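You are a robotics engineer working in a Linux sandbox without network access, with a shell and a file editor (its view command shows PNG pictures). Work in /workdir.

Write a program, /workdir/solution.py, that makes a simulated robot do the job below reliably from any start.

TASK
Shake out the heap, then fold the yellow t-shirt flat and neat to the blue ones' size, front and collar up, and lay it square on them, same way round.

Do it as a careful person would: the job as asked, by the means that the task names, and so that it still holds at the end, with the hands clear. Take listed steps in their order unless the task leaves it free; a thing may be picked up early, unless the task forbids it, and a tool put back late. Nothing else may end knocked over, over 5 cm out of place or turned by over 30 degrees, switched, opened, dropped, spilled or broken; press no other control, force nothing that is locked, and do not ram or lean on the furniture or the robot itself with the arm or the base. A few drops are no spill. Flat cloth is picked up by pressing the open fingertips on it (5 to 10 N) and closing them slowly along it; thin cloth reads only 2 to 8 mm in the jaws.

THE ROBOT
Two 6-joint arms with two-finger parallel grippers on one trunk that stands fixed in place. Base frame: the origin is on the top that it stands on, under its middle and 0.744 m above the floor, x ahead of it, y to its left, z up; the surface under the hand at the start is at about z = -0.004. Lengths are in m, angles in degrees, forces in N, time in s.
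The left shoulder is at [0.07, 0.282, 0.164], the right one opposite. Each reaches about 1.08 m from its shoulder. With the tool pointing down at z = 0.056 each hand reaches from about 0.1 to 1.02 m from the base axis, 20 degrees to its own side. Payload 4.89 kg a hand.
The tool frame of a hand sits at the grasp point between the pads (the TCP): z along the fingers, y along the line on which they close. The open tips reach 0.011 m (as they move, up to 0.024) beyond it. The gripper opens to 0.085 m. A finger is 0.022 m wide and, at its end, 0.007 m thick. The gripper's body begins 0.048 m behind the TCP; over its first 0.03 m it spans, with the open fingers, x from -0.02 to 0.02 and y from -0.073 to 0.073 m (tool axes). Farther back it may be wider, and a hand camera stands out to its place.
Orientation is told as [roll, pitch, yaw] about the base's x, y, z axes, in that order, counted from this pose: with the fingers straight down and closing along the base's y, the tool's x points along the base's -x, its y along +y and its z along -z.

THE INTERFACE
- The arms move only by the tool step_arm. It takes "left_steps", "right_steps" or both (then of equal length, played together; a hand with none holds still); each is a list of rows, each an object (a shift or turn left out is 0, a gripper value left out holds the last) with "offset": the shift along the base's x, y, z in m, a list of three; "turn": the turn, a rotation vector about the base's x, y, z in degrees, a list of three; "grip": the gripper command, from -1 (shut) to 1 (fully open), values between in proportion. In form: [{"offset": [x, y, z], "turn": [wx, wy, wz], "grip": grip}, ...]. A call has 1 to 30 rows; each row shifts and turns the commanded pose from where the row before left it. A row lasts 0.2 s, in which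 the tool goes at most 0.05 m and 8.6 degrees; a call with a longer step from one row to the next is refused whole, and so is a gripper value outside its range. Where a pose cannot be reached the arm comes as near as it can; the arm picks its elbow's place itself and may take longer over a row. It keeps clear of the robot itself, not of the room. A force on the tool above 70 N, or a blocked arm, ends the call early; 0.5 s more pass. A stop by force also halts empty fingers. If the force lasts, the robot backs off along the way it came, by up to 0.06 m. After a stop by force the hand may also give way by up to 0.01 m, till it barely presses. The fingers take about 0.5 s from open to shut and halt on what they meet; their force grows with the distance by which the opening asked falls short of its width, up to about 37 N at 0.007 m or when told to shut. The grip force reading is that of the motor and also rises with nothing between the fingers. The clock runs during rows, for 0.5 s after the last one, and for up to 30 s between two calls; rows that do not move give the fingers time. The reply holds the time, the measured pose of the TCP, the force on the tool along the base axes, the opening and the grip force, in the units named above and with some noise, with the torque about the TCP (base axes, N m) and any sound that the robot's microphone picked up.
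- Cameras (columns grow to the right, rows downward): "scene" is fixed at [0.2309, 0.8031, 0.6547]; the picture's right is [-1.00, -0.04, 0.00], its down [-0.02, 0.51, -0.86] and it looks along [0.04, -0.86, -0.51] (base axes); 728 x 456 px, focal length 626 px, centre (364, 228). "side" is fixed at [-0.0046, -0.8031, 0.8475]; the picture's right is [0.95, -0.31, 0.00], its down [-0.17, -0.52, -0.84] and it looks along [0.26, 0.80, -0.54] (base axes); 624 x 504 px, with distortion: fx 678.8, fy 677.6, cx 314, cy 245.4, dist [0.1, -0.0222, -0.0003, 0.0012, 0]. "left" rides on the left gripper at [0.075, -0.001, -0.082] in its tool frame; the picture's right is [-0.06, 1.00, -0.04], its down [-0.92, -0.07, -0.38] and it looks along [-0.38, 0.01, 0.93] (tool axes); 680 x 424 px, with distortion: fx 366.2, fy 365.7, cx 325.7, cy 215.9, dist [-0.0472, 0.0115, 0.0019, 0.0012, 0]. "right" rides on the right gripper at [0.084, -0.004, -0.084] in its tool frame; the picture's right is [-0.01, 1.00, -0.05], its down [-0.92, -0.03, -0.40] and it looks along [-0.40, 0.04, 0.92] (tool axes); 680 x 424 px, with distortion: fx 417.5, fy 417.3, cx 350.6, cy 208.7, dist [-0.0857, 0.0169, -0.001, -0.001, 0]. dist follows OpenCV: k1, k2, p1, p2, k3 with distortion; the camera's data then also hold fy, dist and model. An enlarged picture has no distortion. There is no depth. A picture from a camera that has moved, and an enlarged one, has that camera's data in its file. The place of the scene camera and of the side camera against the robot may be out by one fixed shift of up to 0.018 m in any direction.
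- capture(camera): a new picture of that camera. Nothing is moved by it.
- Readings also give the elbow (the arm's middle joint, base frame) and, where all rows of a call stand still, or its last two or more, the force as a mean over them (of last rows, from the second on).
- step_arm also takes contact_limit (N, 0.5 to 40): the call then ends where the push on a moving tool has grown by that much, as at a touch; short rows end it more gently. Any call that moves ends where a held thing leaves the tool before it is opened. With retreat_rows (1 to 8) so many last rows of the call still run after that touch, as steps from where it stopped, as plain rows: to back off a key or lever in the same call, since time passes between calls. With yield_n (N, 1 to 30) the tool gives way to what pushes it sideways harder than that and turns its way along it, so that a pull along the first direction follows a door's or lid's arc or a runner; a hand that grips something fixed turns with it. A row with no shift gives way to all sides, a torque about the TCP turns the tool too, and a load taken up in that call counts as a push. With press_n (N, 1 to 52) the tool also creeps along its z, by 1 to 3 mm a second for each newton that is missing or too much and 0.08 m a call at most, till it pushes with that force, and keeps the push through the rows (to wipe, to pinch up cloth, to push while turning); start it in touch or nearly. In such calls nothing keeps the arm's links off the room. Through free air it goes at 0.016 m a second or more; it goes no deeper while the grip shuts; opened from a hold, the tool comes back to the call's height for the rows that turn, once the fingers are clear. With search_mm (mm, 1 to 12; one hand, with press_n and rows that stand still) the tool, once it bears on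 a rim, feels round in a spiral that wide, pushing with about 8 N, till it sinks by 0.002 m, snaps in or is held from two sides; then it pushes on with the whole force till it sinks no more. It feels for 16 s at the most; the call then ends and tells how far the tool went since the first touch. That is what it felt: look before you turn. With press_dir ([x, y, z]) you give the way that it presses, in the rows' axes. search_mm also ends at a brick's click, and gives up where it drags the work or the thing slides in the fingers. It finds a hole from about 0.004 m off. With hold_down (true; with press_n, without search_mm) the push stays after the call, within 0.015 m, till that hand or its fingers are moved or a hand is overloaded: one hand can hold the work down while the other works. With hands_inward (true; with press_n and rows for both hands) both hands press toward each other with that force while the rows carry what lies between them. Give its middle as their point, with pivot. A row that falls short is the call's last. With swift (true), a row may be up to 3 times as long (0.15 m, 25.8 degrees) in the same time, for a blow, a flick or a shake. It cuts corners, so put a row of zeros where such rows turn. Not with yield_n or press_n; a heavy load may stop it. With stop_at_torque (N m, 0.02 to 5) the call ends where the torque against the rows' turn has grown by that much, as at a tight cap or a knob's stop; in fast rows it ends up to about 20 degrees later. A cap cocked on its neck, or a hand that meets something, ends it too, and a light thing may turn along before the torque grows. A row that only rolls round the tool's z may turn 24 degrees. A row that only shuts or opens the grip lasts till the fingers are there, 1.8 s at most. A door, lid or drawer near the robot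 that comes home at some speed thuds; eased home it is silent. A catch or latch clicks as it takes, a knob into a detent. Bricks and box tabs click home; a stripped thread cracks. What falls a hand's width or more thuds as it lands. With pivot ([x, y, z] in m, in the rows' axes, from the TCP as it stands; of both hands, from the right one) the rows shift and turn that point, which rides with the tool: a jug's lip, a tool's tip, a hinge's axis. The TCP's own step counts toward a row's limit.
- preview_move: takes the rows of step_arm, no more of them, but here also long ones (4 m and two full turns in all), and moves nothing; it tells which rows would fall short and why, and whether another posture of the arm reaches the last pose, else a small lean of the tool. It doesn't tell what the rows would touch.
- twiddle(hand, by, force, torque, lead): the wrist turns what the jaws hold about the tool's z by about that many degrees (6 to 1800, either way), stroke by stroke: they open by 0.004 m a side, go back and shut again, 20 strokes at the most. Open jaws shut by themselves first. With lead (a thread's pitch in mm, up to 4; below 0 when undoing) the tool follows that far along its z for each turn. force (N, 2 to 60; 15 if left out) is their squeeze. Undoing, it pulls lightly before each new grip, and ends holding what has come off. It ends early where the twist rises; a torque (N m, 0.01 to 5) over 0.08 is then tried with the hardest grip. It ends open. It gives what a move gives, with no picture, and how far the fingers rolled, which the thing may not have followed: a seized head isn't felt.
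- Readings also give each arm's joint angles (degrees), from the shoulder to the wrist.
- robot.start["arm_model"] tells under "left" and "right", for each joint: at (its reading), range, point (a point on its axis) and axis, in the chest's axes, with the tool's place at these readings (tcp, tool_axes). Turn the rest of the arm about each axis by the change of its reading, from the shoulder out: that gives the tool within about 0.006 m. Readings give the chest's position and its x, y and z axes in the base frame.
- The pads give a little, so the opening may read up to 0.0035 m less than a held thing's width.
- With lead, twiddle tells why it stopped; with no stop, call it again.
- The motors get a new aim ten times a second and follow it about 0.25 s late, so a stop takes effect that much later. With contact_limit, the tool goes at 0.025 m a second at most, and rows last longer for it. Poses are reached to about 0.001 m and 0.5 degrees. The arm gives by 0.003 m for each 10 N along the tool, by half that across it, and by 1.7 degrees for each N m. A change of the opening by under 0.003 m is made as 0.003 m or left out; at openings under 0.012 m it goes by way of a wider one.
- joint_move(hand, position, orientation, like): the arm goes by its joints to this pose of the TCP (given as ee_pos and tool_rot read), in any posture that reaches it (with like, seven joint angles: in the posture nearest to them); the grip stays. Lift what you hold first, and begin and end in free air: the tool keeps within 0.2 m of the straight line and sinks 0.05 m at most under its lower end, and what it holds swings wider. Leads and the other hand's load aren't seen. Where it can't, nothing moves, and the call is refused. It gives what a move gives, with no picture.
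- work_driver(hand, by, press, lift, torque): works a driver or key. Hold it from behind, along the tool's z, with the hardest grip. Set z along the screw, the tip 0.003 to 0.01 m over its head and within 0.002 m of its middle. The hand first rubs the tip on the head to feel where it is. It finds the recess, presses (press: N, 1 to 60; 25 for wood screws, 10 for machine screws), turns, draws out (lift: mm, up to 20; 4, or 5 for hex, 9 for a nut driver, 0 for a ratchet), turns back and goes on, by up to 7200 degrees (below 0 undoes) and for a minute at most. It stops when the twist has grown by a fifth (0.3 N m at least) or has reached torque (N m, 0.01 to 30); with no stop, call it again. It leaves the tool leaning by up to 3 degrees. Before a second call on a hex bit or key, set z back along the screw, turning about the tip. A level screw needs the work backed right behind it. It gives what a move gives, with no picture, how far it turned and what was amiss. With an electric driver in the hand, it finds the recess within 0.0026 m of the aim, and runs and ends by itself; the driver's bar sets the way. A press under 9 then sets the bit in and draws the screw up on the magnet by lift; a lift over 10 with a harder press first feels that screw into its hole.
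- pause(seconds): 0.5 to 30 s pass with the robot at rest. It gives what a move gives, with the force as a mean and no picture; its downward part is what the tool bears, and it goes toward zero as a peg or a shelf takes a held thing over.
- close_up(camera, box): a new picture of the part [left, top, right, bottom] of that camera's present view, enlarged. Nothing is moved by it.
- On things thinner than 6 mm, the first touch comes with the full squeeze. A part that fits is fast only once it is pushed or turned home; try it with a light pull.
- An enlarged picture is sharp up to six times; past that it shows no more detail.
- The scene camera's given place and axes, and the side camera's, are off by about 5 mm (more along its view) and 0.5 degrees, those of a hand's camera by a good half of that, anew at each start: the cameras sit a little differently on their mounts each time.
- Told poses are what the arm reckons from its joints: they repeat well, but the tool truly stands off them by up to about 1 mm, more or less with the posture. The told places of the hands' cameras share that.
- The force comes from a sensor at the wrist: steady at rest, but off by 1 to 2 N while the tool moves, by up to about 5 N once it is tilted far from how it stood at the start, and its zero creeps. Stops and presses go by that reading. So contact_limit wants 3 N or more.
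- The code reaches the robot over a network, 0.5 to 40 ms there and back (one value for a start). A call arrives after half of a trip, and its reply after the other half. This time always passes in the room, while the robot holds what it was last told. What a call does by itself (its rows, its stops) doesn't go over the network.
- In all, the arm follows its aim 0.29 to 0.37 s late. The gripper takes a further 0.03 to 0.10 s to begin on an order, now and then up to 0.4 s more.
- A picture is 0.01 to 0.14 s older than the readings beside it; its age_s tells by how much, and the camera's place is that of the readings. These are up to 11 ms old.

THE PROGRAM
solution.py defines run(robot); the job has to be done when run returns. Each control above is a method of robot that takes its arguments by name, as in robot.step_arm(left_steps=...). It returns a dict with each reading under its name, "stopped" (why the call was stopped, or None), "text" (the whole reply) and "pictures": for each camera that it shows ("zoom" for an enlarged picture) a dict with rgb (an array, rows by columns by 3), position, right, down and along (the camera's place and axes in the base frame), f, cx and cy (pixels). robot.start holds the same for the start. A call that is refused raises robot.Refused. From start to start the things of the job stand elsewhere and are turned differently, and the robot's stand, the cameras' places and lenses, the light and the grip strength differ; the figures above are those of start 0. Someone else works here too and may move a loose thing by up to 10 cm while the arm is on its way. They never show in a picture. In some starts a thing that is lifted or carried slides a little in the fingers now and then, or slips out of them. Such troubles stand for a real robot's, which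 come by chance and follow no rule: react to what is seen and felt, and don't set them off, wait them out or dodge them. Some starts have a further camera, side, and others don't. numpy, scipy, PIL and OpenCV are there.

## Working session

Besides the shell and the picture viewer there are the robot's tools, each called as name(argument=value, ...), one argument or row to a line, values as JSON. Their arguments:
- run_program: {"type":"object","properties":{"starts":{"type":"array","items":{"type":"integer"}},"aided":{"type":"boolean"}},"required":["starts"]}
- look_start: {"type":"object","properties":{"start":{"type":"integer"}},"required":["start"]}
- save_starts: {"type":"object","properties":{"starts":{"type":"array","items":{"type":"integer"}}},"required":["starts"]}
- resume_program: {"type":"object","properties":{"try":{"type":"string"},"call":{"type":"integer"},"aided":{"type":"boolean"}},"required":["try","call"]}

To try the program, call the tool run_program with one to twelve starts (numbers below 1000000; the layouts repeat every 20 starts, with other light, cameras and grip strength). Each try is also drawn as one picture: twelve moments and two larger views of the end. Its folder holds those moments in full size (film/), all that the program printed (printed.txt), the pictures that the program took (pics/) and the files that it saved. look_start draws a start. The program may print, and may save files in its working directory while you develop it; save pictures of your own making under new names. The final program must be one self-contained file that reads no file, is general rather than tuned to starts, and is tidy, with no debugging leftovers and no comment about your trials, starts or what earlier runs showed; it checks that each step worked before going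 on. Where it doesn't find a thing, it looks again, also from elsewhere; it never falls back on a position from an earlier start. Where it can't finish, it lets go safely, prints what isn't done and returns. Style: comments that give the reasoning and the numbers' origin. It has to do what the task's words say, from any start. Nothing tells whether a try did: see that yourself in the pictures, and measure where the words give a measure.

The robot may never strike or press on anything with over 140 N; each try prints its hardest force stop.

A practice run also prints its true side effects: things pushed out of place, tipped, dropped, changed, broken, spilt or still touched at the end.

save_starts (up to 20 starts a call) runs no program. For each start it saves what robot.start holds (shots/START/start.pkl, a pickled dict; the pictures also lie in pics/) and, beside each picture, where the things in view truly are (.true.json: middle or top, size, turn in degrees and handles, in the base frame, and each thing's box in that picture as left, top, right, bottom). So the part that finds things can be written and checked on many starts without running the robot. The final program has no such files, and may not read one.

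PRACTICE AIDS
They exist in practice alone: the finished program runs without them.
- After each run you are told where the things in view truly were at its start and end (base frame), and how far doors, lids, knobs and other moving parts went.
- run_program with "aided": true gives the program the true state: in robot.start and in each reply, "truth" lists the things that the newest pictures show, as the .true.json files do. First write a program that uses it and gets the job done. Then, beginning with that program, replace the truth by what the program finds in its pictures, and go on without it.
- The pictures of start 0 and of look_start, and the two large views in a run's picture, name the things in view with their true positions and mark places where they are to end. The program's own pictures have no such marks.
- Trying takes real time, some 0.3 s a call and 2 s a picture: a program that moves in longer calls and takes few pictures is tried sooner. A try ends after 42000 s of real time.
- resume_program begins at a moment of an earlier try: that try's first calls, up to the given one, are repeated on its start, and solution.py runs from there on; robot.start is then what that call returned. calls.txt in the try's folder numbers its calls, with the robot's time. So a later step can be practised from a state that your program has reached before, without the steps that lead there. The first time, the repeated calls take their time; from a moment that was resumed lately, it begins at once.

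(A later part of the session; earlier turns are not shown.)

```bash
cd /workdir && cat src/50_motion.py src/55_plan.py src/57_look.py src/60_hands.py
```

```text
# ---------------------------------------------------------------------------- moving
# Both hands' poses go together as a "stance", an array of 2 by 6, left first.
PLAIN_ROW = (0.048, 8.3)  # m and degrees a row, just inside step_arm's limits
TRAVEL_ROW = (0.1, 20.0)  # in swift calls
CARRY_ROW = (0.085, 16.0)
LAY_ROW = (0.06, 12.0)
FOLD_ROW = (0.042, 12.0)


def grip_for(opening):
    return float(np.clip(2 * opening / FULL_OPEN - 1, -1, 1))


def blend(stances, row=PLAIN_ROW):
    """The stances after each row on the straight ways from one given stance to the next."""
    out = []
    for a, b in zip(stances[:-1], stances[1:]):
        change = np.asarray(b) - a
        rows = max(np.linalg.norm(change[..., :3], axis=-1).max() / row[0],
                   np.linalg.norm(change[..., 3:], axis=-1).max() * 1.15 / row[1])
        count = max(1, math.ceil(rows - 1e-6))
        out += [a + change * k / count for k in range(1, count + 1)]
    return np.array(out)


def by_hand(stances):
    return {hand: np.asarray(stances)[..., i, :] for i, hand in enumerate(HANDS)}


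class Arms:
    """Drives both arms and keeps track of the stance that they were told to take."""

    def __init__(self, robot):
        self.robot, self.reading = robot, robot.start
        self.stance = np.zeros((2, 6))
        self.stance = self.measured()

    def measured(self):
        stance = []
        for hand, told in by_hand(self.stance).items():
            turned = Rotation.from_euler("xyz", self.reading[hand + "_tool_rot"], degrees=True)
            wrist = turned.apply(UP)
            lean = unit(wrist[:2]) * math.degrees(math.acos(min(1.0, wrist[2])))
            upright = Rotation.from_rotvec([lean[1], -lean[0], 0], degrees=True) * turned
            yaw = told[3] + wrap(upright.as_rotvec(degrees=True)[2] - told[3])
            stance.append([*self.reading[hand + "_ee_pos"], yaw, *lean])
        return np.array(stance)

    def force(self, hand):
        return np.array(self.reading[hand + "_ft_force"], float)

    def opening(self, hand):
        return self.reading[hand + "_opening"]

    def rows(self, stances):
        rows = {}
        for hand, path in by_hand([self.stance, *stances]).items():
            axes = tool_axes(path)
            turns = Rotation.from_matrix(axes[1:] @ axes[:-1].transpose(0, 2, 1)).as_rotvec(degrees=True)
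            rows[hand + "_steps"] = [{"offset": offset.tolist(), "turn": turn.tolist()}
                                     for offset, turn in zip(np.diff(path[:, :3], axis=0), turns)]
        return rows

    def play(self, stances, openings=None, hands=HANDS, **options):
        """One row for each stance. Raises Failed if the arms were stopped or fell short."""
        for first in range(0, len(stances), 30):
            part = stances[first:first + 30]
            rows = self.rows(part)
            for hand, opening in (openings or {}).items():
                for row, width in zip(rows[hand + "_steps"], np.atleast_1d(opening)[first:]):
                    row["grip"] = grip_for(width)
            self.reading = self.robot.step_arm(**{h + "_steps": rows[h + "_steps"] for h in hands}, **options)
            self.stance = np.array(part[-1])
            short = "out of reach" in self.reading["text"]
            if self.reading["stopped"] or short:
                self.stance = self.measured()
                if short or "contact_limit" not in options:
                    raise Failed(self.reading["stopped"] or "a pose was out of reach")
                return


def find_route(room, start, goal, floor):
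    """Stances that lead from start to goal clear of everything. A hand that changes its place
    crosses over with its TCP at the height floor or above, if it has room to rise."""
    travels = np.abs(goal - start)[:, [0, 1, 3]].max(1) > 0.005
    needed = min(0.004, room.clearance(by_hand([start, goal])).min() - 0.002)

    def free(a, b):
        return room.is_free([a, b], needed)

    def raised(stance):
        high = np.array(stance)
        high[travels, 2] = np.maximum(high[travels, 2], floor)
        return high

    # Two trees of ways grow at random from both ends until a straight move joins them.
    trees = [[[raised(end) if free(end, raised(end)) else end]] for end in (start, goal)]
    random = np.random.default_rng(0)
    way = [trees[0][0][0], trees[1][0][0]]
    way = way if free(*way) else None
    for attempt in range(1500):
        if way:
            break
        tree, other_tree = trees[attempt % 2], trees[1 - attempt % 2]
        branch = tree[random.integers(len(tree)) * (random.random() < 0.7)]
        shift = (other_tree[0][0] - branch[-1]) * random.choice([0, 0, 0.3, 0.6, 1], (2, 1))
        shift += random.normal(size=(2, 6)) * [0.1, 0.1, 0.1, 20, 6, 6] * min(1, attempt / 60) * random.random((2, 1))
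        stance = branch[-1] + shift
        stance[:, 2] = np.maximum(stance[:, 2], floor)
        if free(branch[-1], stance):
            tree.append(branch + [stance])
            nearest = sorted(other_tree, key=lambda other: len(blend([stance, other[-1]])))[:2]
            way = next((tree[-1] + other[::-1] for other in [other_tree[0], *nearest] if free(stance, other[-1])), None)
            way = way and way[::-1 if attempt % 2 else 1]
    if not way:
        raise Failed("the arms have no free way to their next place")
    route, i = [start, way[0]], 0
    while i < len(way) - 1:
        i = next(j for j in range(len(way) - 1, i, -1) if j == i + 1 or free(way[i], way[j]))
        route.append(way[i])
    return [start] + [b for a, b in zip(route, route[1:] + [goal]) if np.abs(b - a).max() > 1e-6]


# ---------------------------------------------------------------------------- planning a move with cloth
# A "track" lists the poses of one pair of fingertips during a move: open on the cloth, shut,
# along the way, where they let go, and where they have stroked the cloth flat. The planner picks the hand for each track, which way
# round it grips, and the lean at each step that is nearest to the track's and keeps the arms
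# clear. It adds a pose drawn back from the cloth at both ends.
LEANS = np.vstack([size * direction(np.arange(count) * 360 / count)  # sideways, and toward the outer finger
                   for size, count in ((0, 1), (10, 8), (20, 12), (33, 16), (46, 16), (60, 16))])
LEAN_CHANGES = ((LEANS[:, None] - LEANS) ** 2).sum(-1) / 40 ** 2
# Both fingertips have to be near the table to pinch, so the hand may hardly lean along its jaws.
PINCH_COSTS = np.where((LEANS[:, 1] > -21) & (LEANS[:, 1] < 18) & (np.abs(LEANS[:, 0]) < 47), (LEANS[:, 1] / 12) ** 2, np.inf)
MARGIN = 0.006  # kept at a track's poses, so that the ways between them are clear too
SHUT_REACH = tip_reach(0.0)
RELEASE = 0.022  # the opening that frees the cloth without disturbing it
Plan = collections.namedtuple("Plan", "cost hands stances")
Step = collections.namedtuple("Step", "costs poses balls")  # each by lean


def from_tips(tips, openings=0.0):
    """TCP poses that bring the fingertips, with their lowest corner, to these poses."""
    poses = np.array(tips, float)
    axes = tool_axes(poses)
    poses[..., :3] -= SHUT_REACH * axes[..., 2]
    poses[..., 2] += 0.011 * np.abs(axes[..., 2, 0]) + (0.007 + openings / 2) * np.abs(axes[..., 2, 1])
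    return poses


def steps_of(room, hand, track, turn, pinches):
    """The Steps of a track with the grip turned so far, or None if one of them can't be taken."""
    openings = np.zeros(len(track) + 1 + pinches)
    openings[:2] = 2 * np.linalg.norm(track[1, :2] - track[0, :2]) * pinches
    openings[-2:] = RELEASE
    track = np.vstack([track[:int(pinches)], track, track[-1:]])
    tips = np.tile(track, (len(LEANS), 1, 1))
    tips[..., 3] += turn
    sideways = direction(track[:, 3])
    tips[..., 4:] = LEANS[:, None, :1] * sideways + LEANS[:, None, 1:] * perp(sideways)
    misses = ((tips[..., 4:] - track[:, 4:]) ** 2).sum(-1) / 30 ** 2
    poses = from_tips(tips, openings)
    for end in (0, -1) if pinches else (-1,):
        poses[:, end, :3] += 0.02 * UP - 0.03 * tool_axes(poses[:, end])[..., 2]
    balls, gaps = room.arm_clearance(hand, poses.reshape(-1, 6))
    balls, costs = balls.reshape(*misses.shape, -1, 3), np.where(gaps.reshape(misses.shape) >= MARGIN, misses, np.inf)
    costs[:, 0] += PINCH_COSTS if pinches else 0
    # The lean stays the same from coming down to shutting, and from letting go to drawing back.
    parts = np.split(np.arange(len(track)), range(3 if pinches else 1, len(track) - 2))
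    steps = [Step(costs[:, part].sum(1), poses[:, part], balls[:, part]) for part in parts]
    return steps if all(np.isfinite(step.costs.min()) for step in steps) else None


def pair_up(room, left_steps, right_steps, limit):
    """Cheap leans that keep the arms apart, found step by step: (cost, stances), or None."""
    total, stances, before = 0.0, [], None
    for left, right in zip(left_steps, right_steps):
        costs = left.costs[:, None] + right.costs
        changes = LEAN_CHANGES[before[0]][:, None] + LEAN_CHANGES[before[1]] if before else 0.0
        order = np.argsort(np.where(total + costs < limit, costs + changes, np.inf), axis=None)
        order = order[:(total + costs < limit).sum()]

        def apart():
            for batch in np.split(order, [1, 40, 250, 800]):
                i, j = np.unravel_index(batch, costs.shape)
                clear = arms_gap(left.balls[i], right.balls[j]).min(1) >= MARGIN
                yield from list(zip(i[clear], j[clear]))[:16:2]

        for before in apart():
            part = np.stack([left.poses[before[0]], right.poses[before[1]]], 1)
            if not stances or room.is_free([stances[-1], part[0]]):
                break
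        else:
            return None
        total += costs[before]
        stances += list(part)
    return total, np.array(stances)


def resting_poses(room, hand, now):
    """Where an idle hand may wait, the nearest first."""
    poses = np.array([pose(BASE[hand][:2] + radius * direction(a), z, a) for radius in (0.3, 0.4, 0.5)
                      for a in range(-90, 91, 20) for z in (0.25, 0.4, 0.55)])
    poses = np.vstack([poses, now]) if now[2] > 0.15 else poses
    poses = poses[room.arm_clearance(hand, poses)[1] >= MARGIN]
    return poses[np.argsort(np.linalg.norm(poses[:, :3] - now[:3], axis=1))]


def with_idle_hand(room, hand, poses, stance, gap=0.08):
    """Stances for one hand's poses, with the other hand waiting well out of the way; or None."""
    idle = OTHER[hand]
    way = blend([poses[0], *poses], (0.05, 15.0))
    balls = arm_balls(hand, way)[0]
    for rest in resting_poses(room, idle, by_hand(stance)[idle]):
        rest_balls = arm_balls(idle, rest)[0]
        over_cloth = np.linalg.norm(rest_balls[0, FRONT, None, :2] - way[:, :2], axis=-1).min() < 0.2
        if not over_cloth and arms_gap(balls, rest_balls).min() >= MARGIN and \
                ball_gap(balls, BALL_RADII, rest_balls[:, FRONT], BALL_RADII[FRONT] + gap).min() >= 0:
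            return np.array([[p if h == hand else rest for h in HANDS] for p in poses])
    return None


def plan_tracks(room, tracks, stance, holders=None, limit=np.inf):
    """The cheapest Plan under the limit, or None. With holders, these hands grip the cloth already."""
    best, tracks = None, np.array(tracks)
    fingers = np.vstack([2 * tracks[:, 0] - tracks[:, 1], tracks[:, 1]])
    if not holders and ((sample(room.space, fingers[:, :2]) < 0.012) & (fingers[:, 2] < room.table_z + 0.02)).any():
        return None  # a finger would come down on the pile or on the robot's feet
    for hands in [holders] if holders else itertools.permutations(HANDS, len(tracks)):
        ways = {}
        for hand, track in zip(hands, tracks):
            if holders:
                turns = [180.0 * round((by_hand(stance)[hand][3] - track[0, 3]) / 180)]
            else:
                middle = 180.0 * math.floor((heading(track[0, :2] - BASE[hand][:2]) - track[:, 3].mean()) / 180)
                turns = [middle, middle + 180] if all(ways.values()) else []
            ways[hand] = list(filter(None, (steps_of(room, hand, track, turn, not holders) for turn in turns)))
        for chosen in itertools.product(*(ways[hand] for hand in HANDS if hand in ways)):
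            cost = sum(step.costs.min() for steps in chosen for step in steps)
            if cost >= limit:
                continue
            if len(chosen) == 2:
                cost, stances = pair_up(room, *chosen, limit) or (np.inf, None)
            else:
                poses = np.vstack([step.poses[step.costs.argmin()] for step in chosen[0]])
                stances = with_idle_hand(room, hands[0], poses, stance)
            if stances is not None and (len(chosen) == 2 or room.is_free(stances)):
                best, limit = Plan(cost, tuple(hands), stances), cost
    return best



# ---------------------------------------------------------------------------- where to look from

class HandCamera:
    """Foresees a hand camera's view from one of its pictures and the hand's pose at that time."""

    def __init__(self, picture, then):
        self.picture = picture
        self.place = (picture["position"] - then[:3]) @ tool_axes(then)
        self.axes = {name: picture[name] @ tool_axes(then) for name in ("right", "down", "along")}

    def at(self, tool):
        axes = tool_axes(tool)
        return dict(self.picture, position=tool[:3] + axes @ self.place,
                    **{name: axes @ axis for name, axis in self.axes.items()})

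    def aimed(self, eyes, target, yaws):
        """The hand's poses that put the camera at these places. The fingers cover the picture's
        lower corners, so the target goes a little above its middle."""
        middle = unit(self.axes["along"] - 0.1 * self.axes["down"])
        poses = np.zeros((len(eyes), 6))
        poses[:, 3] = yaws
        for _ in range(6):
            poses[:, 4:] -= perp(np.degrees(np.cross(tool_axes(poses) @ middle, unit(target - eyes))))
        poses[:, :3] = eyes - tool_axes(poses) @ self.place
        return poses


def plan_look(room, cameras, stance, area):
    """The hand and the stance that show the most of a polygon on the table, from nearly above."""
    rim = rim_points(area)[0]
    points = np.c_[rim, np.zeros(len(rim))]
    target = (points.min(0) + points.max(0)) / 2
    shifts = np.arange(-0.2, 0.21, 0.1)
    choices = np.array(list(itertools.product(shifts, shifts, (0.48, 0.56, 0.64, 0.72, 0.8), range(-150, 151, 30))))
    options = []
    for hand, camera in cameras.items():
        poses = camera.aimed(target + choices[:, :3], target, choices[:, 3])
        change = poses - by_hand(stance)[hand]
        costs = (np.linalg.norm(choices[:, :2], axis=1) + 0.6 * choices[:, 2]
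                 + 0.15 * np.linalg.norm(change[:, :2], axis=1) + np.abs(change[:, 3]) / 900)
        options += [(costs[i], hand, poses[i]) for i in np.flatnonzero(room.arm_clearance(hand, poses)[1] > 0.015)]
    best = (np.inf, None, None)
    for cost, hand, tool in sorted(options, key=lambda option: option[0])[:500]:
        if cost >= best[0]:
            break
        picture = cameras[hand].at(tool)
        pixels = project(picture, points).astype(np.float32)[None]

        def total(hidden):
            return cost + 20 * (1 - cv2.remap(np.uint8(~hidden), pixels, None, cv2.INTER_NEAREST).mean())

        if total(hidden_by_fingers(picture, tool)) < best[0]:
            stances = with_idle_hand(room, hand, [tool], stance, 0.15)
            if stances is not None:
                option = (total(hidden_by_robot(picture, hand, by_hand(stances[0]))), hand, stances[0])
                best = min(best, option, key=lambda one: one[0])
    if best[1] is None:
        raise Failed("no camera can be brought over the place")
    return best[1:]

# ---------------------------------------------------------------------------- handling cloth

def backed_off(stance, hands, back, up=0.0):
    """The stance with these hands drawn back along their fingers, and raised."""
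    stance = np.array(stance)
    for i in map(HANDS.index, hands):
        stance[i, :3] += up * UP - back * tool_axes(stance[i])[:, 2]
    return stance


class Hands(Arms):
    """The moves that all steps are made of."""

    room = None

    def travel(self, goal, floor=0.16, openings=None):
        route = find_route(self.room, self.stance, goal, self.room.table_z + floor)
        # Swift rows cut corners, so each corner is given twice, which makes a row of rest.
        self.play(blend([route[0], *np.repeat(route[1:-1], 2, 0), route[-1]], TRAVEL_ROW), openings, swift=True)

    def follow(self, stances, row=PLAIN_ROW, openings=None):
        swift = {"swift": True} if row[0] > PLAIN_ROW[0] or row[1] > PLAIN_ROW[1] else {}
        self.play(blend([self.stance, *stances], row), openings, **swift)

    def holds_cloth(self, hand):
        return 0.0005 < self.opening(hand) < 0.018

    def pinch(self, plan, floor=0.11):
        """The inner finger holds the cloth still while the outer one sweeps its rim up. For that
        the hand moves inward by half of what the fingers close."""
        above, at, shut = plan.stances[:3]
        wide = {hand: 2 * np.linalg.norm(by_hand(shut - at)[hand][:2]) + 0.004 for hand in plan.hands}
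        self.travel(above, floor, wide)
        self.follow([backed_off(at, plan.hands, 0.0, up) for up in (0.022, 0.007, 0.0)])
        shares = np.array([0.3, 0.6, 1.0, 1.0])
        self.play([at + (shut - at) * share for share in shares], {h: wide[h] * (1 - shares) for h in plan.hands})
        if not all(self.holds_cloth(hand) for hand in plan.hands):
            raise Failed("the fingers didn't catch the cloth")

    def finish(self, plan, first, row):
        """Follows the plan from this stance on, lets go, strokes the cloth flat and draws back."""
        self.follow(plan.stances[first:-2], row)
        self.follow(plan.stances[-3:], (0.025, 8.0), {hand: RELEASE for hand in plan.hands})

    def shake(self):
        """Jerks the hands down and up, so that what clings together falls apart."""
        top = self.stance
        low = backed_off(top, filter(self.holds_cloth, HANDS), 0.0, -0.07)
        if self.room.is_free([top, low]):
            self.play([low, top] * 3, swift=True)

    def pull_taut(self):
        """Moves the hands apart until the cloth pulls, and gives the width at which it hangs straight."""
        def tips():
            return self.stance[:, :3] + SHUT_REACH * tool_axes(self.stance)[..., 2]

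        apart = np.outer([1, -1], pose(unit(tips()[0] - tips()[1]), 0))
        way = self.stance + np.arange(1, 9)[:, None, None] * 0.005 * apart
        way = way[np.minimum.accumulate(self.room.clearance(by_hand(way))) > 0]
        self.play(way, contact_limit=3.0)
        return np.linalg.norm(tips()[0] - tips()[1]) - 0.015 * bool(self.reading["stopped"])

    def drop_back(self):
        """Sets down whatever is held, right where the hands are, and draws them back from it."""
        shut = [hand for hand in HANDS if self.opening(hand) < 0.02]
        for height in (0.08, 0.16, 0.3):
            low = self.stance.copy()
            low[[self.holds_cloth(hand) for hand in HANDS] & (low[:, 2] > height), 2] = height
            if self.room.is_free([self.stance, low]):
                self.follow([low])
                break
        self.play([self.stance], {hand: 2 * RELEASE for hand in shut})
        self.follow([backed_off(self.stance, [h for h, now in by_hand(self.stance).items() if now[2] < 0.1], 0.03, 0.02)])
```

```bash
cd /workdir && cat src/65_tracks.py src/67_places.py src/70_eyes.py src/80_job.py
```

```text
# ---------------------------------------------------------------------------- the fingertips' tracks
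# A Hold is a place on the cloth's rim, the direction out of the cloth there, and how much cloth
# goes into the jaws.
Hold = collections.namedtuple("Hold", "rim out bite")
BITE = 0.028  # leaves over a centimetre between the pads even if the rim is misjudged by as much


def held_point(hold):
    return hold.rim - (hold.bite - 0.002) * hold.out


def pinch_poses(hold, table_z):
    """Open with the outer finger 2 cm off the cloth, then shut. 2 mm under the top make 5 to 10 N."""
    yaw, opening = heading(hold.out) - 90, hold.bite + 0.02
    return [pose(held_point(hold) + (opening / 2 - 0.002) * hold.out, table_z - 0.002, yaw),
            pose(held_point(hold), table_z - 0.001, yaw)]


def fold_track(hold, point, inward, table_z, thickness):
    """Carries the rim in a low arc over a fold that is to run through point, and leans the
    fingers over so that the cloth in them falls the right way."""
    radius = (point - held_point(hold)) @ inward
    foot = held_point(hold) + radius * inward
    track = pinch_poses(hold, table_z)
    landing = 1 - 0.6 * thickness / radius  # the round of the fold takes up some cloth
    for ahead, up, lean in ((-0.6, 0.55, 0), (0.1, 0.75, 15), (0.7 * landing, 0.4, 35), (landing, 0, 45)):
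        track.append(pose(foot + ahead * radius * inward, table_z + thickness + up * radius, track[0][3], lean * inward))
    return np.array(track + [track[-1] + pose(0.7 * hold.bite * inward, 0.003)])


def carrying_tracks(holds, table_z, ahead=None, stops=(), width=None):
    """Pinches at the holds, lifts them and carries them like a bar. On the way to the first stop it
    turns until the first hold is on the left of ahead; one hand alone turns its jaws that way.
    A stop gives the bar's middle, its height over the table, and how far the hands lean ahead."""
    points = np.array([held_point(hold) for hold in holds])
    start, offsets = points.mean(0), points - points.mean(0)
    way = [(start - 0.04 * np.mean([hold.out for hold in holds], 0), 0.15, 0.0, np.zeros(2))]
    if stops:
        if len(holds) == 2:
            turn = wrap(heading(perp(ahead)) - heading(offsets[0]))
        else:
            turn = wrap(heading(ahead) - heading(holds[0].out), 180)
        way += [(start + share * (stops[0][0] - start), stops[0][1], share * turn, np.zeros(2)) for share in (0.33, 0.67)]
        way += [(middle, height, turn, lean * ahead) for middle, height, lean in stops]
    return np.array([pinch_poses(hold, table_z)
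                     + [pose(placed(offset, middle, direction(turn)), table_z + height, heading(hold.out) - 90 + turn, lean)
                        for middle, height, turn, lean in way]
                     for hold, offset in zip(holds, offsets if width is None else unit(offsets) * width / 2)])


def laying_tracks(holds, hanging, end, ahead, table_z, width=None):
    """Lets the shirt hang free, then lays it down along a slope of 45 degrees that ends at end.
    The slope is 3 cm longer than the shirt, which draws out the end that touches first."""
    top, start = hanging + 0.05, end - (hanging + 0.03) * ahead
    stops = [(start, top, 0), ((start + end) / 2, top / 2, 15), (end, 0.012, 30), (end + 0.7 * BITE * ahead, 0.01, 30)]
    return carrying_tracks(holds, table_z, ahead, stops, width)


def side_fold_tracks(shirt, side, width, table_z, mask=None):
    """Folds one side in by its hem and by the outermost point of its sleeve. Without a mask, the
    shirt is taken to lie just as its outline does; that serves to foresee the move."""
    out = side * perp(shirt.down)
    rims = on_shirt(shirt, np.array([HEM - [0.02, 0], CUFF]) * [1, side])
    if mask is not None:
        rim = outline(mask)
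        rims = [rim_near(mask, rims[0], out), rim_near(mask, rim[rim @ out > (rim @ out).max() - 0.012].mean(0), out)]
    return [fold_track(Hold(rim, out, BITE), shirt.neck + width / 2 * out, -out, table_z, 0.014) for rim in rims]


def end_holds(parcel, out, bite, mask):
    """Holds 2 cm inside both corners of one end, the left one first, equally far from the middle."""
    ends = placed([[parcel.length / 2, side * (parcel.width / 2 - 0.021)] for side in (1, -1)], parcel.middle, out)
    rims = ends if mask is None else [rim_near(mask, end, out) for end in ends]
    return [Hold(rim, out, np.clip(bite + (rim - end) @ out, 0.02, 0.06)) for rim, end in zip(rims, ends)]


def half_fold_tracks(strip, table_z, mask=None):
    """Lays the hem just short of the collar, so that it is hidden behind it in the end."""
    line = strip.middle + 0.005 * strip.up
    return [fold_track(hold, line, strip.up, table_z, 0.022) for hold in end_holds(strip, -strip.up, BITE, mask)]


def stacking_tracks(parcel, pile, table_z, mask=None):
    """Lifts the folded shirt by all layers of its collar end and lays it down the other way up.
    The fold hangs a little down the pile's side and is drawn up over the edge as the hands swing
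    forward, which keeps the shirt taut."""
    bite = 0.055  # deep enough to take the hem along
    holds = end_holds(parcel, parcel.up, bite, mask)[::-1]
    hanging, edge = parcel.length - bite, pile.middle - parcel.length / 2 * pile.up
    stops = [(edge - 0.02 * pile.up, PILE_HEIGHT + hanging + 0.035, 0)]
    for angle, short, lean in ((2, 0.02, 5), (35, 0.018, 25), (62, 0.01, 40), (85, 0.0, 50)):
        up, ahead = (hanging - short) * direction(angle)
        stops.append((edge + ahead * pile.up, PILE_HEIGHT + up, lean))
    stops.append((stops[-1][0] + 0.7 * bite * pile.up, PILE_HEIGHT + 0.022, 50))
    return carrying_tracks(holds, table_z, pile.up, stops)


# ---------------------------------------------------------------------------- where to lay the shirt
# The free table is hardly larger than the shirt, and both hands can work close together only in
# some directions. So the shirt is always laid where the moves that follow are possible.
Place = collections.namedtuple("Place", "cost origin along")
LINE_LENGTH = 0.49  # the shirt's diagonal, less the bite: so far it hangs down from one corner
WORK_MIDDLE = np.array([0.38, 0.05])  # both hands reach there equally well
IMPOSSIBLE = 30.0  # the cost of a move without a plan; easy ones cost under 10


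def rank_places(room, stance, footprint, moves, rounds=1):
    """Good Places for a footprint, the best first. moves(origin, along) lists the tracks of the
    moves that are to follow. They are planned for the roomiest places of each direction, and in
    further rounds for places near the best ones."""
    rim = rim_points(np.array(footprint))[0][::2]
    middle, random = rim.mean(0), np.random.default_rng(0)

    def crowding(centres, turn):
        gaps = sample(room.space, centres[..., None, :] + placed(rim - middle, 0, direction(turn))).min(-1)
        return (np.maximum(0.05 - gaps, 0) / 0.02) ** 2 + 3 * np.linalg.norm(centres - WORK_MIDDLE, axis=-1)

    def cost_of(spot, bound):
        cost, along = crowding(spot[:2], spot[2]), direction(spot[2])
        for tracks in moves(placed(-middle, spot[:2], along), along):
            plan = cost < bound and plan_tracks(room, tracks, stance, limit=min(IMPOSSIBLE, bound - cost))
            cost += plan.cost if plan else IMPOSSIBLE
        return cost

    centres = MAP_XY[::20, ::20][room.space[::20, ::20] > 0.08].astype(float)
    spots = np.array([[*centre, turn] for turn in range(0, 360, 15) for centre in centres[np.argsort(crowding(centres, turn))[:2]]])
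    costs, scatter = [], np.array([0.025, 0.025, 7.0])  # about how closely the shirt can be laid
    for _ in range(rounds):
        for spot in spots[len(costs):]:
            costs.append(cost_of(spot, min(costs, default=np.inf) + 15))
        best = np.repeat(spots[np.argsort(costs)[:10]], 3, axis=0)
        spots = np.vstack([spots, best + scatter * random.normal(size=best.shape)])
    # A place is only as good as its neighbours, since the shirt may land on any of them.
    spots, costs = spots[:len(costs)], np.minimum(costs, min(costs) + IMPOSSIBLE)
    near = np.exp(-((wrap(spots[:, None] - spots) / scatter) ** 2).sum(-1))
    means = near @ costs / near.sum(1)
    return [Place(means[i], placed(-middle, spots[i, :2], direction(spots[i, 2])), direction(spots[i, 2]))
            for i in np.argsort(means) if costs[i] < costs.min() + 15]


def line_places(room, stance, pile):
    """For the shirt drawn out from one corner, which comes to lie at the origin."""
    def moves(origin, along):
        ends = [Hold(origin + 0.02 * along, along, BITE), Hold(origin - 0.46 * along, -along, BITE)]
        return [carrying_tracks(ends, room.table_z)]

    return rank_places(room, stance, [[0.06, 0], [-0.25, 0.09], [-0.52, 0.04], [-0.52, -0.04], [-0.25, -0.09]], moves)


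def spread_places(room, stance, pile):
    """For the shirt laid down by two far corners, with the origin between them. Its hem or its
    shoulders come to lie at the other side; they are taken next."""
    def moves(origin, along):
        pairs = [[(-0.31, -0.14), (-0.31, 0.14)], [(-0.3, -0.01), (-0.13, 0.21)], [(-0.13, -0.21), (-0.3, 0.01)]]
        return [carrying_tracks([Hold(rim, perp(unit(pair[1] - pair[0])), BITE) for rim in pair], room.table_z)
                for pair in placed(pairs, origin, along)]

    half = np.array([[0, 0.21], [-0.13, 0.22], [-0.32, 0.15]])
    return rank_places(room, stance, np.vstack([half, half[::-1] * [1, -1]]), moves)


def flat_places(room, stance, pile):
    """For the flat shirt that is to be taken up once more by its hem."""
    def moves(origin, along):
        return [carrying_tracks([Hold(rim, along, BITE) for rim in placed([HEM, HEM * [1, -1]], origin, along)], room.table_z)]

    return rank_places(room, stance, OUTLINE, moves)


def folding_moves(shirt, pile, table_z, mask=None):
    """The tracks of all moves from the flat shirt to the pile, as they are to be expected."""
    strip, parcel = (Parcel(shirt.neck + size / 2 * shirt.down, -shirt.down, size, pile.width)
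                     for size in shirt.size * HEM[0] * np.array([1, 0.5]))
    return [half_fold_tracks(strip, table_z), stacking_tracks(parcel, pile, table_z),
            *(side_fold_tracks(shirt, side, pile.width, table_z, mask) for side in (1, -1))]


def folding_places(room, stance, pile):
    """For the flat shirt that is to be folded and stacked from there."""
    def moves(origin, along):
        return folding_moves(Shirt(origin, along, 1.0, None, None), pile, room.table_z)

    return rank_places(room, stance, OUTLINE, moves, 4)


# ---------------------------------------------------------------------------- looking round

def hull_of(points, extra):
    """The convex polygon round these points, wider by extra all round."""
    points = cv2.convexHull(np.float32(points)) + extra * direction(np.arange(0, 360, 45))
    return cv2.convexHull(np.float32(points).reshape(-1, 2))[:, 0].astype(float)


class Observer(Hands):
    """Finds the table, the pile and the shirt with the hands' cameras."""

    def __init__(self, robot):
        super().__init__(robot)
        self.cameras = {h: HandCamera(robot.start["pictures"][h], now) for h, now in by_hand(self.stance).items()}
        self.pile = None
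        self.shirt_area = None  # points that span the place where the shirt should lie now

    def look(self, points, height=0.004, extra=0.035):
        hand, stance = plan_look(self.room, self.cameras, self.stance, hull_of(points, extra))
        self.travel(stance, 0.12, {hand: FULL_OPEN})
        picture = self.robot.capture(camera=hand)["pictures"][hand]
        return View(picture, hand, by_hand(self.measured()), self.room.table_z + height)

    def search(self, what, find, expected, height):
        """Looks where a thing is expected, then over the whole table, until a view shows all of it."""
        areas = [[(x, y - 0.15), (x, y + 0.15), (x + 0.3, y)] for y in (0.0, -0.35, 0.35) for x in (0.03, 0.3)]
        for area in areas if expected is None else [expected] + areas:
            found = []
            while len(found) < 3:
                view = self.look(area, height, 0.035 + 0.015 * len(found))
                mask = find(view)
                if mask is None:
                    break
                area = outline(mask)
                if (sample(grow(view.seen, -3).astype(np.float32), area) < 0.5).sum() < 8:
                    return view, mask
                found.append((view, mask))
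            if found:
                return max(found, key=lambda sight: sight[1].sum())
        raise Failed(f"{what} is nowhere to be seen")

    def shirt_in(self, view):
        table = self.room.table(0.1) & view.seen
        if self.pile is not None:
            table &= ~grow(find_blue(view, table) & polygon_mask(corners_of(self.pile, 0.03)), 3)
        return find_shirt(view, table, self.room.grain)

    def pile_in(self, view):
        mask = filled(largest_part(find_blue(view, self.room.table(0.3) & view.seen)))
        return mask if mask.sum() * CELL ** 2 > 0.01 else None  # far more than the blue in the print

    def find_the_shirt(self, height=0.004):
        view, mask = self.search("the yellow shirt", self.shirt_in, self.shirt_area, height)
        self.shirt_area = outline(mask)
        return view, mask


# ---------------------------------------------------------------------------- the job

class Folder(Observer):
    """Each step looks at the shirt, moves it once, and leaves it lying on the table."""

    def __init__(self, robot):
        super().__init__(robot)
        self.ranked, self.ranked_for = {}, None

    def places(self, ranking):
        """A ranking of places takes some seconds, so it is kept while the pile stays where it is."""
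        if self.ranked_for is None or np.linalg.norm(self.ranked_for - self.pile.middle) > 0.02:
            self.ranked, self.ranked_for = {}, self.pile.middle
        if ranking not in self.ranked:
            self.ranked[ranking] = ranking(self.room, self.stance, self.pile)
        return self.ranked[ranking]

    def planned(self, tracks):
        plan = plan_tracks(self.room, tracks, self.stance)
        if plan is None:
            raise Failed("the hands can't reach the shirt where it lies")
        return plan

    def best_laying(self, options, hanging, holders=None):
        """Of the options (cost, holds, end, ahead), the one that costs least with its plan."""
        best, bound = (None, None), np.inf
        for option in sorted(options, key=lambda one: one[0])[:80]:
            if option[0] < bound - 1:
                tracks = laying_tracks(option[1], hanging, *option[2:], self.room.table_z)
                plan = plan_tracks(self.room, tracks[:, -4:] if holders else tracks, self.stance, holders, bound - option[0])
                if plan:
                    best, bound = (plan, option[1:]), option[0] + plan.cost
        return best

    def shake_and_lay(self, options, hanging, floor=0.11):
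        """Takes the shirt up, shakes it and lays it down. Gives the way it was drawn, or None if
        none of the options can be reached."""
        plan, option = self.best_laying(options, hanging)
        if plan is None:
            return None
        holds, end, ahead = option
        width = np.linalg.norm(holds[0].rim - holds[-1].rim)
        self.shirt_area = np.vstack([self.shirt_area, end])
        self.pinch(plan, floor)
        self.follow(plan.stances[3:-4], CARRY_ROW)
        if len(holds) == 2:
            tracks = laying_tracks(holds, hanging, end, ahead, self.room.table_z, self.pull_taut())
            taut = plan_tracks(self.room, tracks[:, -4:], self.stance, plan.hands)
            if taut and self.room.is_free([self.stance, taut.stances[0]]):
                plan = taut
            self.follow(plan.stances[-5:-4])
        self.shake()
        self.finish(plan, -4, LAY_ROW)
        side = 0.24 if width else 0.08
        self.shirt_area = placed([[0.02, side], [0.02, -side], [-hanging, side], [-hanging, -side]], end, ahead)
        return ahead

    def draw_out(self, mask, drawn, bite):
        """Hangs the shirt up by one tip and lays it in a line. What hung lowest, and so lies last,
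        is a hem corner or a cuff; that tip is the one to take the next time."""
        tips = tips_of(mask)
        last = min((rim @ drawn for rim, _, _ in tips), default=0.0)
        options = [(place.cost + angle / 10 + 100 * (rim @ drawn - last), [Hold(rim, out, bite)], place.origin, place.along)
                   for rim, out, angle in tips for place in self.places(line_places)[:8]]
        return self.shake_and_lay(options, LINE_LENGTH, 0.16)

    def spread_by_ends(self, mask, drawn):
        """Stretches the shirt between the two ends of its line. It then hangs flat but for one fold."""
        tips = sorted(tips_of(mask), key=lambda tip: tip[0] @ drawn)
        if np.linalg.norm(tips[0][0] - tips[-1][0]) < 0.43:
            return None
        holds = [Hold(rim, unit(out + sign * drawn), BITE) for (rim, out, _), sign in ((tips[0], -1), (tips[-1], 1))]
        options = [(place.cost - 2 * perp(place.along) @ unit(pair[0].rim - pair[1].rim), pair, place.origin, place.along)
                   for pair in (holds, holds[::-1]) for place in self.places(spread_places)]
        return self.shake_and_lay(options, 0.32)

    def lay_flat(self, view, mask, shirt, by_hem):
        """Hangs the shirt up by its hem or its shoulders and lays it on its front, if possible
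        where it can be folded."""
        sign = 1 if by_hem else -1
        holds = []
        for side in (sign, -sign):  # the first is on the left, seen from the shirt's middle
            across = side * perp(shirt.down)
            if by_hem:
                point = rim_near(mask, on_shirt(shirt, (HEM - [0.035, 0]) * [1, side]), across)
                point, out = point - 0.02 * across + 0.03 * shirt.down, shirt.down
            else:
                point, out = on_shirt(shirt, SHOULDER * [1, side]), unit(0.4 * across - shirt.down)
            holds.append(Hold(rim_near(mask, point, out), out, BITE))
        if front_is_up(view, mask, shirt):
            holds.reverse()
        held = HEM[0] * shirt.size - BITE if by_hem else SHOULDER[0] + BITE
        hanging = held + 0.01 if by_hem else HEM[0] * shirt.size - held
        final = self.places(folding_places)
        options = [(place.cost, holds, place.origin + held * place.along, sign * place.along) for place in final]
        drawn = self.shake_and_lay(options, hanging)
        if drawn is None:  # turn it as far as possible toward that place
            options = [(place.cost - 10 * face * place.along @ final[0].along, holds[::face],
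                        place.origin + held * place.along, sign * place.along)
                       for place in self.places(flat_places) for face in (1, -1)]
            drawn = self.shake_and_lay(options, hanging)
        return drawn

    def ready_to_fold(self, view, mask, shirt, sleeve):
        """Whether the shirt lies flat on its front, with its sleeves this far out, and in reach."""
        body = np.abs(RIM[:, 1]) < HEM[1] + 0.001
        across = (outline(mask) - shirt.neck) @ perp(shirt.down)
        if front_is_up(view, mask, shirt) or shirt.matched[body].mean() < 0.8 or np.abs(shirt.gaps[body]).max() > 0.022 \
                or min(across.max(), -across.min()) < sleeve:
            return False
        return all(plan_tracks(self.room, tracks, self.stance) for tracks in folding_moves(shirt, self.pile, self.room.table_z, mask))

    def shake_out(self):
        """Works the shirt from any state to lying flat on its front; gives its mask and its shape."""
        drawn, hung, flat = np.zeros(2), 0, 0  # how it was laid last, and how often in a row by one hand or flat
        for _ in range(30):
            view, mask = self.find_the_shirt()
            shirt = fit_shirt(mask)
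            # A crumpled shirt covers under half of its 0.145 square metres, and its rim follows the
            # outline for less than 0.7 m, by chance.
            known = area_of(mask) > 0.075 and shirt.matched.sum() > 68
            try:
                if known and self.ready_to_fold(view, mask, shirt, 0.2 - 0.012 * flat):
                    return mask, shirt
                laid = None
                if known and flat < 6:
                    for by_hem, corner in ((True, HEM), (False, SHOULDER)):
                        if laid is None and worst_gap(shirt, corner, 0.06) < 0.03:
                            laid = self.lay_flat(view, mask, shirt, by_hem)
                flat = 0 if laid is None else flat + 1
                if laid is None and hung >= 2:
                    laid = self.spread_by_ends(mask, drawn)
                hung = hung + 1 if laid is None else 0
                drawn = self.draw_out(mask, drawn, BITE if drawn.any() else 0.04) if laid is None else laid
                if drawn is None:
                    raise Failed("no tip of the shirt is in reach")
            except Failed as failure:
                print("Trying again:", failure)
                drawn, hung, flat = self.recover(), 1, 0
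        raise Failed("the shirt doesn't come to lie flat")

    def recover(self):
        """If the shirt has slipped from one hand, the other lays it in a line. Else it is set down."""
        holders = [hand for hand in HANDS if self.holds_cloth(hand)]
        now = by_hand(self.stance)[holders[0]] if len(holders) == 1 else None
        if now is not None and now[2] > 0.08:
            hold = Hold(now[:2], direction(now[3] + 90), BITE)
            options = [(place.cost, [hold], place.origin, place.along) for place in self.places(line_places)]
            plan, option = self.best_laying(options, LINE_LENGTH, holders)
            if plan:
                self.travel(plan.stances[0], 0.4)
                self.finish(plan, 1, LAY_ROW)
                self.shirt_area = np.array([option[1], option[1] - LINE_LENGTH * option[2]])
                return option[2]
        self.drop_back()
        return np.zeros(2)

    def fold_over(self, tracks, height):
        plan = self.planned(tracks)
        self.pinch(plan)
        self.finish(plan, 3, FOLD_ROW)
        return self.find_the_shirt(height)[1]

    def fold(self, mask, shirt):
        """Both sides go in over the back, then the hem goes up to the collar."""
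        table_z, width = self.room.table_z, self.pile.width
        for side in (1, -1):
            mask = self.fold_over(side_fold_tracks(shirt, side, width, table_z, mask), 0.007)
        strip = fit_parcel(mask, -shirt.down)
        if abs(strip.width - width) > 0.025:
            raise Failed("the sides aren't folded straight")
        mask = self.fold_over(half_fold_tracks(strip, table_z, mask), 0.012)
        parcel = fit_parcel(mask, strip.up)
        if abs(parcel.length - self.pile.length) > 0.03:
            raise Failed("the shirt isn't folded in half")
        return mask, parcel

    def stack(self, mask, parcel):
        self.find_the_pile()
        plan = self.planned(stacking_tracks(parcel, self.pile, self.room.table_z, mask))
        self.pinch(plan)
        self.follow(plan.stances[3:7], FOLD_ROW)
        self.finish(plan, 7, (0.03, 8.3))
        self.shirt_area = corners_of(self.pile)
        self.look(self.shirt_area, PILE_HEIGHT + 0.015)

    def work(self):
        self.find_the_table()
        self.find_the_pile()
        self.touch_the_table(self.find_the_shirt()[1])
        self.stack(*self.fold(*self.shake_out()))


def run(robot):
    Folder(robot).work()
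```

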